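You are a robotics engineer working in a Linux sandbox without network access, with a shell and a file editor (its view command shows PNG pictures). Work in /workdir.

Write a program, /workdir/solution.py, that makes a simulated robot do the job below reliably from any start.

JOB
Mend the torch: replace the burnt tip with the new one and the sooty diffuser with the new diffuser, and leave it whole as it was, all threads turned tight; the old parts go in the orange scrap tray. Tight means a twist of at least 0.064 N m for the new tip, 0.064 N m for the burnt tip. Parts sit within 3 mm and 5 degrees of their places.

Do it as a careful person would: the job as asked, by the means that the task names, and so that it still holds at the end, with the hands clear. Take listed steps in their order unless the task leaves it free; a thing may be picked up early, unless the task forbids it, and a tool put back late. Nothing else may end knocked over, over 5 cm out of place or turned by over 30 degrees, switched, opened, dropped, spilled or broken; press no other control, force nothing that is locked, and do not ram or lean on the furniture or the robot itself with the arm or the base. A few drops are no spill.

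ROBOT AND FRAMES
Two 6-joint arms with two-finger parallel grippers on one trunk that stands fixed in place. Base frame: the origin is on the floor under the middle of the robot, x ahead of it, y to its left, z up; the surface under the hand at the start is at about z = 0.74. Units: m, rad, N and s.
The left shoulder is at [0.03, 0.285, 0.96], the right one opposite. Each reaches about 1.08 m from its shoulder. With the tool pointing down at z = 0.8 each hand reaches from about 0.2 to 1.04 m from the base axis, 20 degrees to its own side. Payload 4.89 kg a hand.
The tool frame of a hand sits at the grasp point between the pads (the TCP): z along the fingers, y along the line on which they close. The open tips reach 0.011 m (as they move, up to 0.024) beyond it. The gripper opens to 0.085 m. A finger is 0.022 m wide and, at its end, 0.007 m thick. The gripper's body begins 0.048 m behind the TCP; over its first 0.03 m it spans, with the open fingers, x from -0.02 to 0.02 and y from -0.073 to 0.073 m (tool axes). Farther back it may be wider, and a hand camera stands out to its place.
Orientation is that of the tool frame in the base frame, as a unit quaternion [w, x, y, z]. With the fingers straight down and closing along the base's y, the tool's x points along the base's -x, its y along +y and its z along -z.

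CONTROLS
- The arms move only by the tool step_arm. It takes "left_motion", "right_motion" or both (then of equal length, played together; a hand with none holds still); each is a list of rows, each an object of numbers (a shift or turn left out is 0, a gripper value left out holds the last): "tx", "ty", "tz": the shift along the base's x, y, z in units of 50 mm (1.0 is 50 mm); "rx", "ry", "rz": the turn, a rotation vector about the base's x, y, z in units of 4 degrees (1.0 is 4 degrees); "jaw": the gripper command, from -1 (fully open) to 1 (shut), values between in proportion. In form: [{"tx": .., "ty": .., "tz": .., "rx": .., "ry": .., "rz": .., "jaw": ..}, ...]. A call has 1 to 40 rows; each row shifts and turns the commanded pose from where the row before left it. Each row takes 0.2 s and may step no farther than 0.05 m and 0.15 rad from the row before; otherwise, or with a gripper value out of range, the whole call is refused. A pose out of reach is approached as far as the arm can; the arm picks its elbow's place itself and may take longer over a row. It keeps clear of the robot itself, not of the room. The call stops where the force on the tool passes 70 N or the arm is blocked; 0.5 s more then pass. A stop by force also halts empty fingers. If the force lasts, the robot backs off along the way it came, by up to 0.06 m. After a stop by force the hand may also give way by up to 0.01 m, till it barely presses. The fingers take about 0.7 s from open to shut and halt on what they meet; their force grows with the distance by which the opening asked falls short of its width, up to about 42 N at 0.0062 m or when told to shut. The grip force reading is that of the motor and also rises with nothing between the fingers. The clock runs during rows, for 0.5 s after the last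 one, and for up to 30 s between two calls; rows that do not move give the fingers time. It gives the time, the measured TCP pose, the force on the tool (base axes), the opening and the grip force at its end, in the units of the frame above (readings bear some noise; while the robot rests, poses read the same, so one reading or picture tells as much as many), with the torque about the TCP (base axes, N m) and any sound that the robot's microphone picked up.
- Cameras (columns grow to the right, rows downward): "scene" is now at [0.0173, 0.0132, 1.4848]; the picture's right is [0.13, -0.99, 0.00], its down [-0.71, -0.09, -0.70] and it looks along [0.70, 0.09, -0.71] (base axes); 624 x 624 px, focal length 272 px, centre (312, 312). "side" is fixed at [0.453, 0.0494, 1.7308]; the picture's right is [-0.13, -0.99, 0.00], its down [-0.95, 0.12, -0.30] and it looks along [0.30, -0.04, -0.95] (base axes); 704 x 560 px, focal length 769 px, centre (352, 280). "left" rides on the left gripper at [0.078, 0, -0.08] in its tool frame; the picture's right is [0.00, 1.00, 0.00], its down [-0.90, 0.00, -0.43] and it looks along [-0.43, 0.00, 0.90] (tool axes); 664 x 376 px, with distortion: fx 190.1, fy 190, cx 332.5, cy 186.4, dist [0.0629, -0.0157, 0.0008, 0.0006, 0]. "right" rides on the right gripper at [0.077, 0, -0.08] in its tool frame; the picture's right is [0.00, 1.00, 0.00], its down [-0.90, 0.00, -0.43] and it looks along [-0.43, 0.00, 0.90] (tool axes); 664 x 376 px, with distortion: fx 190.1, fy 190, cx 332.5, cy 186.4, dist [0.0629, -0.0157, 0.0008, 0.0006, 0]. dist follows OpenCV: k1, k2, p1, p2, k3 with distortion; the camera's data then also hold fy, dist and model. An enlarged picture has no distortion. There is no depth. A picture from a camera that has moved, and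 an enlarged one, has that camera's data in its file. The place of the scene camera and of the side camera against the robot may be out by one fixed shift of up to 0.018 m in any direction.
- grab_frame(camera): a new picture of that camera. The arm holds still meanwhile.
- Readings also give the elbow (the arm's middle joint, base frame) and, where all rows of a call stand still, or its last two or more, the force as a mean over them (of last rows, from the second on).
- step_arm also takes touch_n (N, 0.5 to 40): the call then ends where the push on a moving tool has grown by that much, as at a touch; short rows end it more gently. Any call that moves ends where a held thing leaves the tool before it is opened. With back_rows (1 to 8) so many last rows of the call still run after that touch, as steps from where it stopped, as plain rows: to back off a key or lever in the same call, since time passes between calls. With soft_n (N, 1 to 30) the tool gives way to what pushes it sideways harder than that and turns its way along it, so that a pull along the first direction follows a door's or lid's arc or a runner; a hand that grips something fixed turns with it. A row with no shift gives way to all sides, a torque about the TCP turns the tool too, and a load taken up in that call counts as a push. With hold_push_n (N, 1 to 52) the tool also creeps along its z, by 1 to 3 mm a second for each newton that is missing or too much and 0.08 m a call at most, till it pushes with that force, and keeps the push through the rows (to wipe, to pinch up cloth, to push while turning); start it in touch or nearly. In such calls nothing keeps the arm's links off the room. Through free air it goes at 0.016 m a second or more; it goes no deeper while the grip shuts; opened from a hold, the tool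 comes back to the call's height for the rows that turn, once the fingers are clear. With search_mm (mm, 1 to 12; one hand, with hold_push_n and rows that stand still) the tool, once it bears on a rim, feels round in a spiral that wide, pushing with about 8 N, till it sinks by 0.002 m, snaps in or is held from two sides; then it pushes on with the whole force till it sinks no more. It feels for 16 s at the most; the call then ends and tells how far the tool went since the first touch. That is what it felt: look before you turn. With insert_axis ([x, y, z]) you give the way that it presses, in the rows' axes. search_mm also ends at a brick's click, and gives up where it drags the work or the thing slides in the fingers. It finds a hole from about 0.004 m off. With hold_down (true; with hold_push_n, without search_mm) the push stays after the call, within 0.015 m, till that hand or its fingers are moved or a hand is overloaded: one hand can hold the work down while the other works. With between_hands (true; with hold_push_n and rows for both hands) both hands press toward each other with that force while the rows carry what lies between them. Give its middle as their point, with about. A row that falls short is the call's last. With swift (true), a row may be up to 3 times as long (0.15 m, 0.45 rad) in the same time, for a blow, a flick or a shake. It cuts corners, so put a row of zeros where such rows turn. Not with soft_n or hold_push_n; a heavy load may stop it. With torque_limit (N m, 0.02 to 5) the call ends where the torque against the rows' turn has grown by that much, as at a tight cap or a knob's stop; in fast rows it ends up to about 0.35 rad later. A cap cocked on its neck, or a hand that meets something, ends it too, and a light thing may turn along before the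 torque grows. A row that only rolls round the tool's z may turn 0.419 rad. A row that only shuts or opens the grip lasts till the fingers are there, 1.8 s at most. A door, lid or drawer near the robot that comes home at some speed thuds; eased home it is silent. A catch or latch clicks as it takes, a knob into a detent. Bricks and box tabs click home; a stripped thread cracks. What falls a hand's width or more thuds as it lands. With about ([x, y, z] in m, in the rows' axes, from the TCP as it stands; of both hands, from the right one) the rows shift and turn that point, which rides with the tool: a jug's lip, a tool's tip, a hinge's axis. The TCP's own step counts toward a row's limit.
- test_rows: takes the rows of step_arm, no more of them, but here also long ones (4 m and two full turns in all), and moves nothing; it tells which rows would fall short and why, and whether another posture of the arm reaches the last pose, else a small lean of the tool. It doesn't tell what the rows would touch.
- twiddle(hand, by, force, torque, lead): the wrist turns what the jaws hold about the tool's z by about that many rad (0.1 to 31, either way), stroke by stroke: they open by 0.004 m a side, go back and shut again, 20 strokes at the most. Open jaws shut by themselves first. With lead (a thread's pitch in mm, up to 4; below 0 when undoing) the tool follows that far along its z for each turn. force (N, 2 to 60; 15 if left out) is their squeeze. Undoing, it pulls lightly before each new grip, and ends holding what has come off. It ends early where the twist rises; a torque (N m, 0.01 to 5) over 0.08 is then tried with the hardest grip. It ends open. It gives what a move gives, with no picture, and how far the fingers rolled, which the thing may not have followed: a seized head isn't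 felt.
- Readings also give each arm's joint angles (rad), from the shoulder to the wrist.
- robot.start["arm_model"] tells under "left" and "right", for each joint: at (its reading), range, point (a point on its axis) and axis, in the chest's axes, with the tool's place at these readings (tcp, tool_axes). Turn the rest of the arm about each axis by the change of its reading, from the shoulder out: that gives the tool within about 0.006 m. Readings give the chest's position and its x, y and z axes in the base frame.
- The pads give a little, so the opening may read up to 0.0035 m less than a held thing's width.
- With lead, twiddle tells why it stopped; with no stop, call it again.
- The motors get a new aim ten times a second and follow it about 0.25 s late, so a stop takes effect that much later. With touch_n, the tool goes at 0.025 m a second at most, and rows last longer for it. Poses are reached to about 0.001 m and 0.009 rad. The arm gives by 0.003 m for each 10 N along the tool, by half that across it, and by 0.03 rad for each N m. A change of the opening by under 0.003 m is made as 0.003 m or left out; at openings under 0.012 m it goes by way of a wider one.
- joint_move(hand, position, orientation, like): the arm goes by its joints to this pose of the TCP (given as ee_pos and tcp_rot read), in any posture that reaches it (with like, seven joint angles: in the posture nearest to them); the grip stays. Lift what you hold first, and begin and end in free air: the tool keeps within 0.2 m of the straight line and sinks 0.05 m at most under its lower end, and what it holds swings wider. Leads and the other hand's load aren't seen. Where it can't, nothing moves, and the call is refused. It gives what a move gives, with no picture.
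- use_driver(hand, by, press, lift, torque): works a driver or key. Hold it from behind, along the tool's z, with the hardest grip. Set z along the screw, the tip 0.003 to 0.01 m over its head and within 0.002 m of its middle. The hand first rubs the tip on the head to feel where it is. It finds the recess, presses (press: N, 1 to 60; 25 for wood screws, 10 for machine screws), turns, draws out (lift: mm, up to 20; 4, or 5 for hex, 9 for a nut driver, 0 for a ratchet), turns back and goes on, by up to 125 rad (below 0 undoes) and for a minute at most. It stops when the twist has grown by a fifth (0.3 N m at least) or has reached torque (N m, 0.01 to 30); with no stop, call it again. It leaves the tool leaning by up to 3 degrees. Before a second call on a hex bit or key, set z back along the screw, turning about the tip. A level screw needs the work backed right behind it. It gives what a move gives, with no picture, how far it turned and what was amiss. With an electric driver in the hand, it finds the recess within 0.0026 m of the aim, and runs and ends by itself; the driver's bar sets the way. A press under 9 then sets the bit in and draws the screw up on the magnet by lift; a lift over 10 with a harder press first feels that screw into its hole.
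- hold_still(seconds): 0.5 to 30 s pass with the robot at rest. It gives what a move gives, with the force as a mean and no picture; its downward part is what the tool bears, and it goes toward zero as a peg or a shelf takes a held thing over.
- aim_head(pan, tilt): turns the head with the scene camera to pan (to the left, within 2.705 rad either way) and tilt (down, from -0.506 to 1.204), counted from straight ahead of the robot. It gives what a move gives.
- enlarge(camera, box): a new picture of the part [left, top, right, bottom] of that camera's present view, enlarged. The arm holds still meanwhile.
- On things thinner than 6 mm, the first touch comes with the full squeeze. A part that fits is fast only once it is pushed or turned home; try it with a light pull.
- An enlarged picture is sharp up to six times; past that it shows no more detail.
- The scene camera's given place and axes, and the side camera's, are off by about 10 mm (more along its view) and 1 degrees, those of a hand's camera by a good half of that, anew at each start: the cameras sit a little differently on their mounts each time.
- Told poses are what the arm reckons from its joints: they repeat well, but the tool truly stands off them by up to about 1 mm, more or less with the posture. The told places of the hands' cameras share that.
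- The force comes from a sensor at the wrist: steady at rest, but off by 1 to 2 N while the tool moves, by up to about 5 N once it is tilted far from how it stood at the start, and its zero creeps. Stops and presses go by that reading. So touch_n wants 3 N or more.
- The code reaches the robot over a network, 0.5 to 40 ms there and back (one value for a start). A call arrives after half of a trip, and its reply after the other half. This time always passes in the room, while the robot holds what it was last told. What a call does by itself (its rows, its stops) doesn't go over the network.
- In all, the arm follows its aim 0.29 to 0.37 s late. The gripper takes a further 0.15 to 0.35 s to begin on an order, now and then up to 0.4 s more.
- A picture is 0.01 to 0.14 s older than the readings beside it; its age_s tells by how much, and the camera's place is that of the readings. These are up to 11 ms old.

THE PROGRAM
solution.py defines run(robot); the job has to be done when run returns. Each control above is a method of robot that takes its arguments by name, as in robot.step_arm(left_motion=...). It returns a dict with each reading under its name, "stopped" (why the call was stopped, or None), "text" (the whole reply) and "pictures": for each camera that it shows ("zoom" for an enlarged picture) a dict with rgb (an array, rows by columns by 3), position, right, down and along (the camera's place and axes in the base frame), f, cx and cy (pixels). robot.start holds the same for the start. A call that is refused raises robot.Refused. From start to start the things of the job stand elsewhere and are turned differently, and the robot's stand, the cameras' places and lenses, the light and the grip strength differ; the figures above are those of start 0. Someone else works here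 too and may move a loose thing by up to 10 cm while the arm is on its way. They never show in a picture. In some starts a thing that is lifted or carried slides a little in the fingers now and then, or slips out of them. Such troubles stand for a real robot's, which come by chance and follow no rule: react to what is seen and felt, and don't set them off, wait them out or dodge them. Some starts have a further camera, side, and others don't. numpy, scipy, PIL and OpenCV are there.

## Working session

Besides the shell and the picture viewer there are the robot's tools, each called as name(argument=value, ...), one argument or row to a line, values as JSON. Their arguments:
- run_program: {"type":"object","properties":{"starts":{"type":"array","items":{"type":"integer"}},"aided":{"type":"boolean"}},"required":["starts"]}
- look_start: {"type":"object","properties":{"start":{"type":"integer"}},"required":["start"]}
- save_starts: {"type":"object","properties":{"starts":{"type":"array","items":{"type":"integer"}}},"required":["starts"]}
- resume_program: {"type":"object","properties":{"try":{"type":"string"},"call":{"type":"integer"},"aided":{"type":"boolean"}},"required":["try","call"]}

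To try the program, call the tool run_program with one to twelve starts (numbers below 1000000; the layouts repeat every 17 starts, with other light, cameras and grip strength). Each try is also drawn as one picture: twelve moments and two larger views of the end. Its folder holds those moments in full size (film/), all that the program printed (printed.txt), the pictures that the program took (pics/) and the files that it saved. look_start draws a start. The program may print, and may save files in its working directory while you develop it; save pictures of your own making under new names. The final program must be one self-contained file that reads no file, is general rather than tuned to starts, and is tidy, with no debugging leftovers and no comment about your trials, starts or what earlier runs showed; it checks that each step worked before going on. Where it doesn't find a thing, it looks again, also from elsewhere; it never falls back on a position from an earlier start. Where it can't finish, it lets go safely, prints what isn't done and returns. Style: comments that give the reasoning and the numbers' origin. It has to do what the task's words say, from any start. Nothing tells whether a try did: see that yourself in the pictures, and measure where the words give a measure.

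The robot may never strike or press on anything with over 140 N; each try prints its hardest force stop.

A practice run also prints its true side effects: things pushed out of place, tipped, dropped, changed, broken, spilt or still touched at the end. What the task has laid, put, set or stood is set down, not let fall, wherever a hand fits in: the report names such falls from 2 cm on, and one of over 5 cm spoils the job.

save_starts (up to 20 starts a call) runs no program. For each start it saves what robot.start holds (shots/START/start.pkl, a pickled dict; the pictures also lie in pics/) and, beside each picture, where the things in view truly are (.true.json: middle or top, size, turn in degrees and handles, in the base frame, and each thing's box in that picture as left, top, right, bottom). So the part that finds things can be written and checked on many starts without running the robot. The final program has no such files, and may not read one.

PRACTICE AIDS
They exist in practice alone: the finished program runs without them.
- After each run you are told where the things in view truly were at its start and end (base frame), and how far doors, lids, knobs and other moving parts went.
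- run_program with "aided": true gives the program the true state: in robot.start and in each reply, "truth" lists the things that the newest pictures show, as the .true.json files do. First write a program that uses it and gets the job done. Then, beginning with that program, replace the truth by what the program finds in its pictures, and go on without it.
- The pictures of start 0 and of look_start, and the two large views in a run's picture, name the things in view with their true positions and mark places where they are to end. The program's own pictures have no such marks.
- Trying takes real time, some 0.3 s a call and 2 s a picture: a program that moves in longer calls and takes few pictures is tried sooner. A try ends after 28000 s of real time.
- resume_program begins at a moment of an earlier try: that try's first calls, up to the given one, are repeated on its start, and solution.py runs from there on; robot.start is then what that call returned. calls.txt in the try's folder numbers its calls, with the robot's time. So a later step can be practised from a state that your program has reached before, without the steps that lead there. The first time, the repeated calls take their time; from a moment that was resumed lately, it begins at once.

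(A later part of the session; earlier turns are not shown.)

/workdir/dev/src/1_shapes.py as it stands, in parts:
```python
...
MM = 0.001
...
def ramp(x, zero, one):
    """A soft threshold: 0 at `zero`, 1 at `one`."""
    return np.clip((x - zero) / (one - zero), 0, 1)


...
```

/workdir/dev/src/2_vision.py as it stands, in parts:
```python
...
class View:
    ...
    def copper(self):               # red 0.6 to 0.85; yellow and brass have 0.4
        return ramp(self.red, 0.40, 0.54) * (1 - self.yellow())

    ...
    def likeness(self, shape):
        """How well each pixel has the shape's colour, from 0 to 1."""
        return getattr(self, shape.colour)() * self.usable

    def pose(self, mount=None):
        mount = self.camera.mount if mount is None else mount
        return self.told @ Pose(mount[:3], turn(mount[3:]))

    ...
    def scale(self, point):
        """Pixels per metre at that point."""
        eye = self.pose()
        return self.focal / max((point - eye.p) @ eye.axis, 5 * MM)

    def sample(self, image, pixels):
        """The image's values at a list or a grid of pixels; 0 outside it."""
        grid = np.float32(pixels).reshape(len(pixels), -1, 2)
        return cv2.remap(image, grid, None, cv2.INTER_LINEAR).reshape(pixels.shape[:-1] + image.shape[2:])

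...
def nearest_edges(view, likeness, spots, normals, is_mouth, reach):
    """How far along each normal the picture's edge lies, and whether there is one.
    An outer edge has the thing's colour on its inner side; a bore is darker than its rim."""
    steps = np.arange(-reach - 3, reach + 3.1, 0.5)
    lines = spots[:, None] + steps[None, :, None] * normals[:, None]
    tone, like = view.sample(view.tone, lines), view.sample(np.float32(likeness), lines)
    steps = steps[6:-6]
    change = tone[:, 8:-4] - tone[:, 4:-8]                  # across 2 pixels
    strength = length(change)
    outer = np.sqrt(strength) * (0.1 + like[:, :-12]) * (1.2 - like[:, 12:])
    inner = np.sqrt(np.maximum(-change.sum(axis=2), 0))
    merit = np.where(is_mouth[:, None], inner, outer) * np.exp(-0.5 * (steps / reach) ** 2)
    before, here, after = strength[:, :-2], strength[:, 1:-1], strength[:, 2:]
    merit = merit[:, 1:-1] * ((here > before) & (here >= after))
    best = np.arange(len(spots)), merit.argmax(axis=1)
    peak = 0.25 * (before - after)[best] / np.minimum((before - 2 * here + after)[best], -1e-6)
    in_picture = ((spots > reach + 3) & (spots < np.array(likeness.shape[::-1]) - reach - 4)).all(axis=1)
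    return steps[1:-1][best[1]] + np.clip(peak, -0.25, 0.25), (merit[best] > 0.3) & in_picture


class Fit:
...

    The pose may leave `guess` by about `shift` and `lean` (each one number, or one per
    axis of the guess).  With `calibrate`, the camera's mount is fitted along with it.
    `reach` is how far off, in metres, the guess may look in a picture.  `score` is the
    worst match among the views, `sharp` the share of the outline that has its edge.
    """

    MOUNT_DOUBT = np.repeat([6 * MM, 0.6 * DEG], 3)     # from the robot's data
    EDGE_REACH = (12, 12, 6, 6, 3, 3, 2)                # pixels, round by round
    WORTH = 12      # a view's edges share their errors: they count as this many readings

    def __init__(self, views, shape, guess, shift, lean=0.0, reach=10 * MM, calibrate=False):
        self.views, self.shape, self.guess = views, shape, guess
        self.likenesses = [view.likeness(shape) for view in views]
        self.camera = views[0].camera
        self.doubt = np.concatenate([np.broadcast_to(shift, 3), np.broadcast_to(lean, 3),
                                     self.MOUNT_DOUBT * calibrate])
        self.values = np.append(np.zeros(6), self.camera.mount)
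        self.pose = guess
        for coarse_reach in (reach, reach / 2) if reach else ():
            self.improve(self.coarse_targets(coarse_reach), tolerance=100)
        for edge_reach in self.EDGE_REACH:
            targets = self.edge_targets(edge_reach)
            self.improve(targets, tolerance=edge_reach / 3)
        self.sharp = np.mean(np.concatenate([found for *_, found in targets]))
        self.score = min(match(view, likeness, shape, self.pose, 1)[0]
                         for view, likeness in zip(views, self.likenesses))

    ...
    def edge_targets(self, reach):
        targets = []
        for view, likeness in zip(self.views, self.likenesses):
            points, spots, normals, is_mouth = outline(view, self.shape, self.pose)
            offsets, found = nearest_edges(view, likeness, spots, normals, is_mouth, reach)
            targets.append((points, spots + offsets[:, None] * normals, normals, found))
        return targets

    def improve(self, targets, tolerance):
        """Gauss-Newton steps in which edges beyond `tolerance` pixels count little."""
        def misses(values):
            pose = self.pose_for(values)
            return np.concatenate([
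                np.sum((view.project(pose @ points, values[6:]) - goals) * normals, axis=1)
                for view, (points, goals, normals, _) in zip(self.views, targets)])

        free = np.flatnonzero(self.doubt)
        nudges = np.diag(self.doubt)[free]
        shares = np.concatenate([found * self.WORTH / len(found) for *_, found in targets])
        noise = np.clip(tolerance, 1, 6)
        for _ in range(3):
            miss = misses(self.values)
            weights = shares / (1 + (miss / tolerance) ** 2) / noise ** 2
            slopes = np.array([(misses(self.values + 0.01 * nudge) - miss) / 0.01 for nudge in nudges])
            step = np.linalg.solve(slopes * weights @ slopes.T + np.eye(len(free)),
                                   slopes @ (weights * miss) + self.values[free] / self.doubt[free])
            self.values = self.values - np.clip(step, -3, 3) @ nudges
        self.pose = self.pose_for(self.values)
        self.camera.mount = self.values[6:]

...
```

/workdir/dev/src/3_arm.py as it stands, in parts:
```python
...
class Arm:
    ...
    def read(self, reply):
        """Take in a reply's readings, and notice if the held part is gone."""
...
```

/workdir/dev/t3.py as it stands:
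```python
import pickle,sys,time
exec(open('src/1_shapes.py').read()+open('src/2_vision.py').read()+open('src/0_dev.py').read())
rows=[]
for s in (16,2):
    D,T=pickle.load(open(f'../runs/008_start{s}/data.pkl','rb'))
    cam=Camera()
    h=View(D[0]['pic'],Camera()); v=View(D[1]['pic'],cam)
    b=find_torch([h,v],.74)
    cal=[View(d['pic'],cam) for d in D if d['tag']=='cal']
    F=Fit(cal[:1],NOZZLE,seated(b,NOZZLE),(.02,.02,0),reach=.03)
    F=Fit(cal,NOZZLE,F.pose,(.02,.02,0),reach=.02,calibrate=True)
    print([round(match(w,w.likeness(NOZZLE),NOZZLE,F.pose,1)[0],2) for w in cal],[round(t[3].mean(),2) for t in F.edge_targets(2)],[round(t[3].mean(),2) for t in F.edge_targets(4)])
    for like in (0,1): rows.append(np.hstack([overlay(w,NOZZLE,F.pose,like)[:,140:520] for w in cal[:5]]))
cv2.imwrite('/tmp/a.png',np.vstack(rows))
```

View /tmp/a.png

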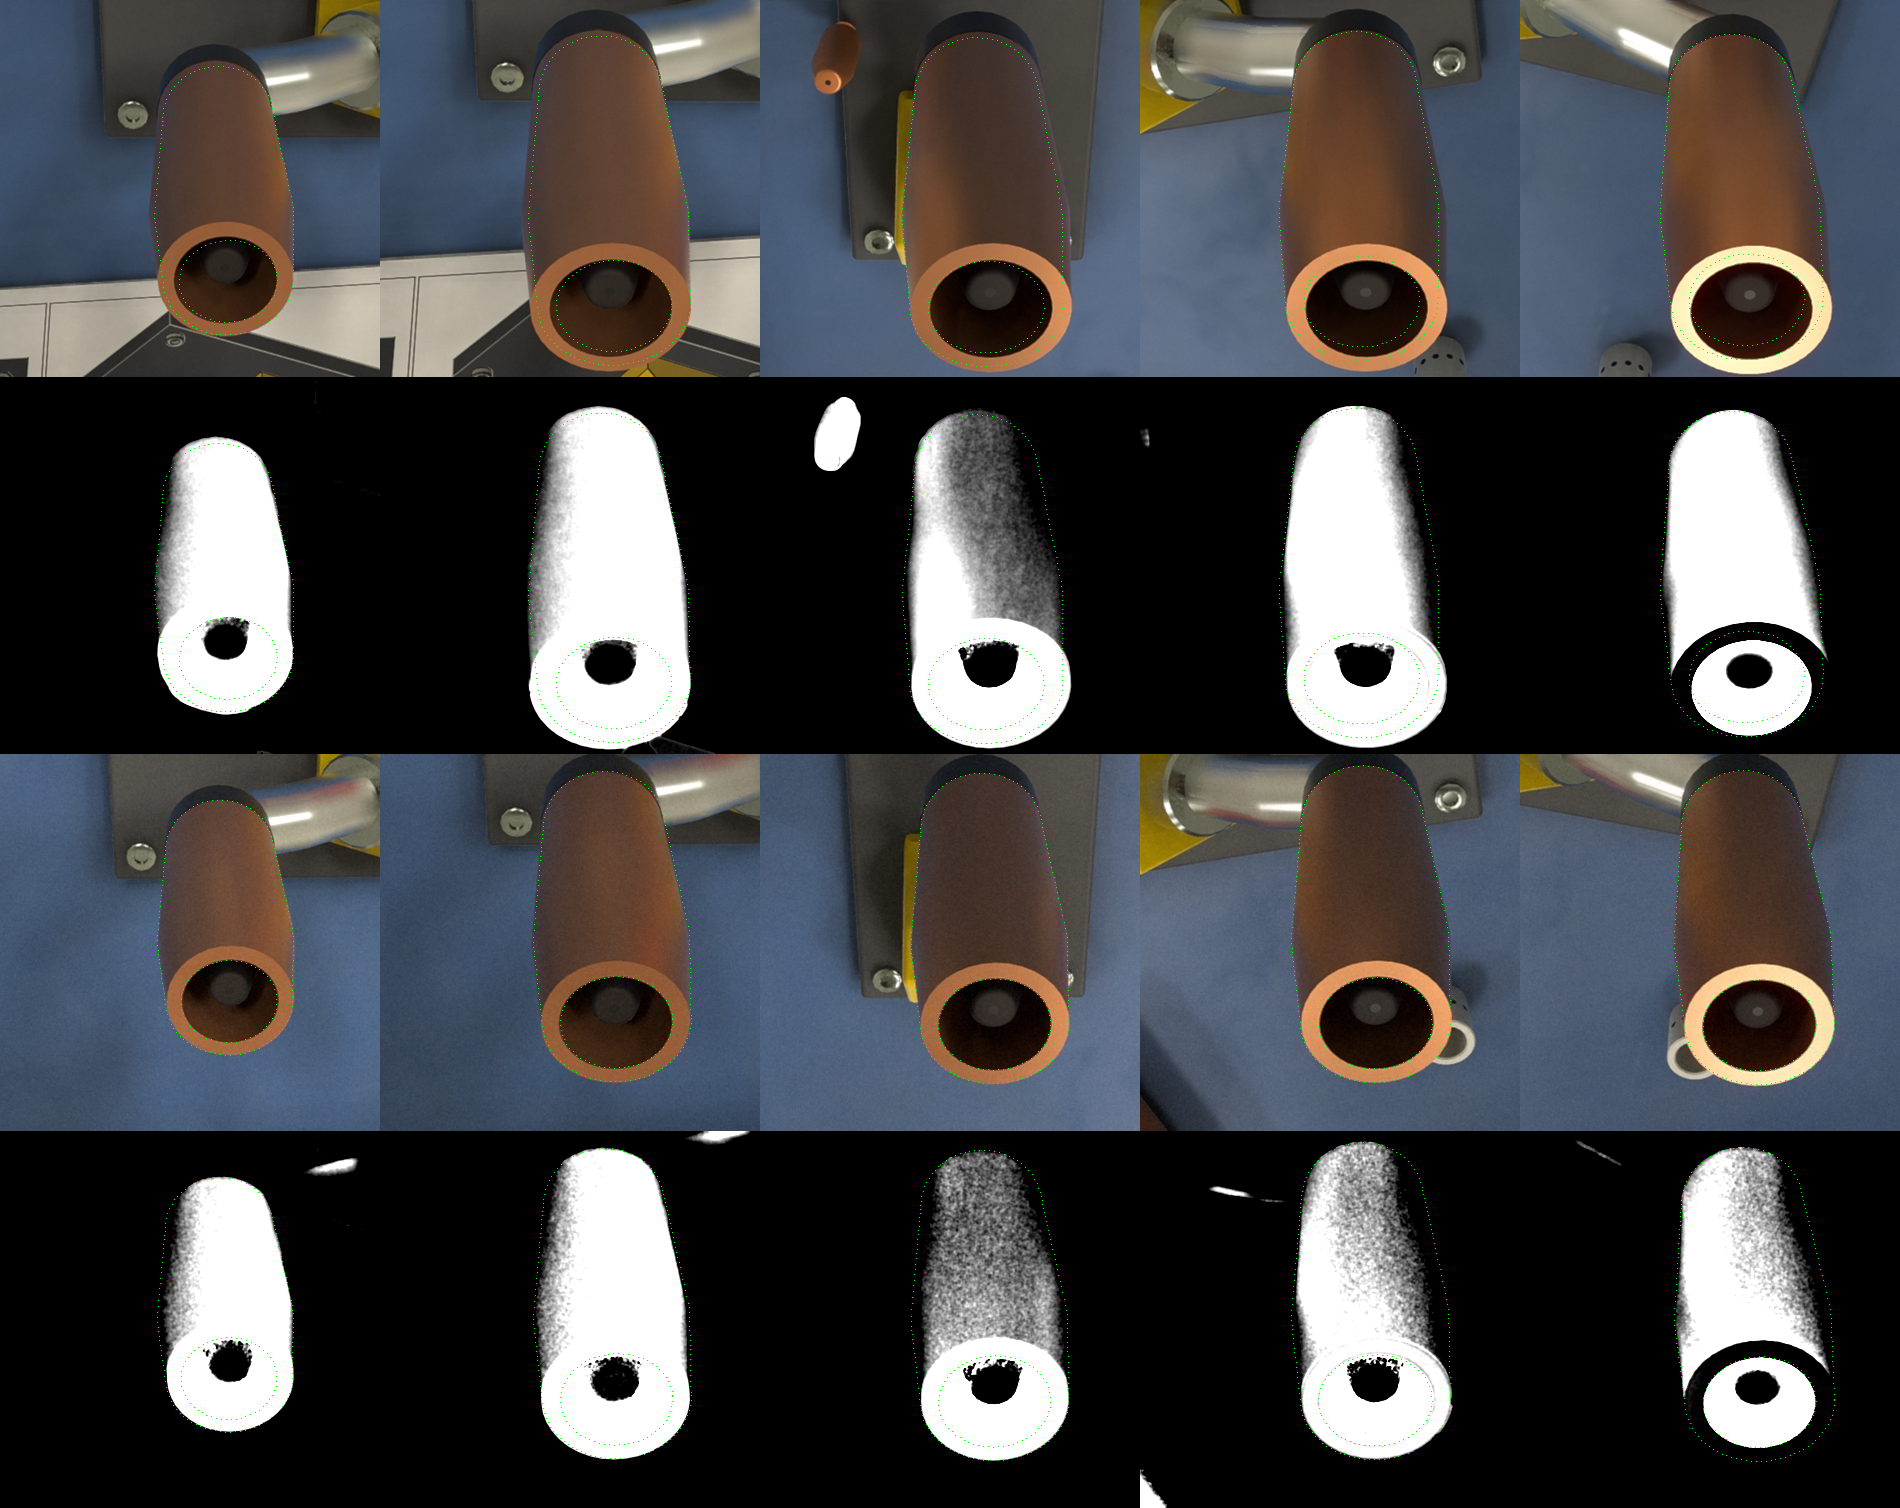

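```bash
cd /workdir/dev; python3 - <<'E'
s=open('src/2_vision.py').read()
s=s.replace("ramp(self.red, 0.40, 0.54)","ramp(self.red, 0.35, 0.49)")
s=s.replace('''"""How far along each normal the picture's edge lies, and whether there is one.''','''"""How far along each normal the picture's edge lies, and how clear it is (0 to 1).''')
s=s.replace('''    return steps[1:-1][best[1]] + np.clip(peak, -0.25, 0.25), (merit[best] > 0.3) & in_picture''','''    clear = ramp(here[best], 0.25, 0.8) * (merit[best] > 0) * in_picture    # grain gives about 0.25
    return steps[1:-1][best[1]] + np.clip(peak, -0.25, 0.25), clear''')
s=s.replace('''    in_picture = ((spots > reach + 3) & (spots < np.array(likeness.shape[::-1]) - reach - 4)).all(axis=1)''','''    in_picture = ((spots > 4) & (spots < np.array(likeness.shape[::-1]) - 5)).all(axis=1)''')
s=s.replace('''"""The image's values at a list or a grid of pixels; 0 outside it."""''','''"""The image's values at a list or a grid of pixels."""''')
s=s.replace('''        return cv2.remap(image, grid, None, cv2.INTER_LINEAR).reshape(pixels.shape[:-1] + image.shape[2:])''','''        values = cv2.remap(image, grid, None, cv2.INTER_LINEAR, borderMode=cv2.BORDER_REPLICATE)
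        return values.reshape(pixels.shape[:-1] + image.shape[2:])''')
s=s.replace('''    EDGE_REACH = (12, 12, 6, 6, 3, 3, 2)                # pixels, round by round''','''    EDGE_REACH = (24, 20, 16, 12, 9, 6, 4, 3, 3)        # pixels, round by round''')
s=s.replace('''        for edge_reach in self.EDGE_REACH:
''','''        for edge_reach in np.minimum(self.EDGE_REACH, 4 + int(3 * MM * views[0].scale(self.pose.p))):
''')
s=s.replace("found for *_, found in targets","clear for *_, clear in targets").replace("offsets, found = nearest","offsets, clear = nearest").replace("normals, normals, found))","normals, normals, clear))").replace("[found * self.WORTH / len(found) for *_, found in targets]","[clear * self.WORTH / len(clear) for *_, clear in targets]")
open('src/2_vision.py','w').write(s)
E
python3 t1.py | grep -v leaf; python3 t3.py
```

```text
0 noz [-1.2872  0.5685  0.    ] 0.72 0.92 [-2.3158  2.6747 -6.4127] [-0.3118  0.0799  0.1051] 0.5
    new tip [-1.6345  0.401   0.659 ] 0.86 1.0 0.6
    new diffuser [-1.8611  0.0498 -0.5035] 0.64 1.0 0.7
8 noz [-0.6905  0.3114  0.    ] 0.72 0.98 [-0.8379 -1.3388  0.2944] [-0.444   0.0476 -0.3285] 0.5
    new tip [ 1.0571 -5.8055  5.223 ] 0.11 0.3 0.7
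    new diffuser [-0.6566  0.5375 -0.3938] 0.63 1.0 0.8
9 noz [1.2021 0.7071 0.    ] 0.68 0.94 [2.2229 3.3665 2.5799] [0.165  0.3022 0.0059] 0.5
    new tip [ 1.8572  0.7537 -0.5149] 0.93 1.0 0.7
    new diffuser [1.4652 0.3004 0.3397] 0.69 1.0 0.7
11 noz [0.686 1.096 0.   ] 0.74 0.99 [ 1.8223 -0.6196  2.2027] [ 0.0366 -0.1918 -0.2289] 0.5
    new tip [0.8958 1.1896 1.0286] 0.88 0.98 0.6
    new diffuser [0.8048 1.1172 0.6142] 0.72 1.0 0.7
16 noz [ 1.1143 -0.1719  0.    ] 0.74 0.98 [-5.2994 -5.5639  6.5652] [-0.0412 -0.0762 -0.1018] 0.5
    new tip [1.2539 0.1951 1.3367] 0.93 0.97 0.7
    new diffuser [ 1.2757 -0.5296 -0.5831] 0.6 1.0 0.7
2 noz [ 0.142  -1.4141  0.    ] 0.68 0.99 [-5.303  -2.4261 -2.9592] [-0.2892 -0.5257  0.0817] 0.5
    new tip [-0.2767 -0.8341 -0.1642] 0.93 0.97 0.7
    new diffuser [ 0.0212 -1.8363  1.5053] 0.69 1.0 0.7
[0.91, 0.91, 0.76, 0.86, 0.75, 0.75, 0.75, 0.74] [np.float32(0.98), np.float32(0.99), np.float32(0.95), np.float32(0.98), np.float32(0.9), np.float32(0.83), np.float32(0.96), np.float32(0.96)] [np.float32(0.98), np.float32(0.99), np.float32(0.94), np.float32(0.99), np.float32(0.99), np.float32(0.99), np.float32(0.97), np.float32(0.97)]
[0.91, 0.92, 0.75, 0.8, 0.7, 0.69, 0.68, 0.68] [np.float32(0.93), np.float32(0.96), np.float32(0.97), np.float32(0.97), np.float32(0.97), np.float32(0.89), np.float32(0.97), np.float32(0.96)] [np.float32(0.99), np.float32(0.99), np.float32(0.95), np.float32(0.99), np.float32(0.99), np.float32(0.99), np.float32(1.0), np.float32(0.99)]
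```

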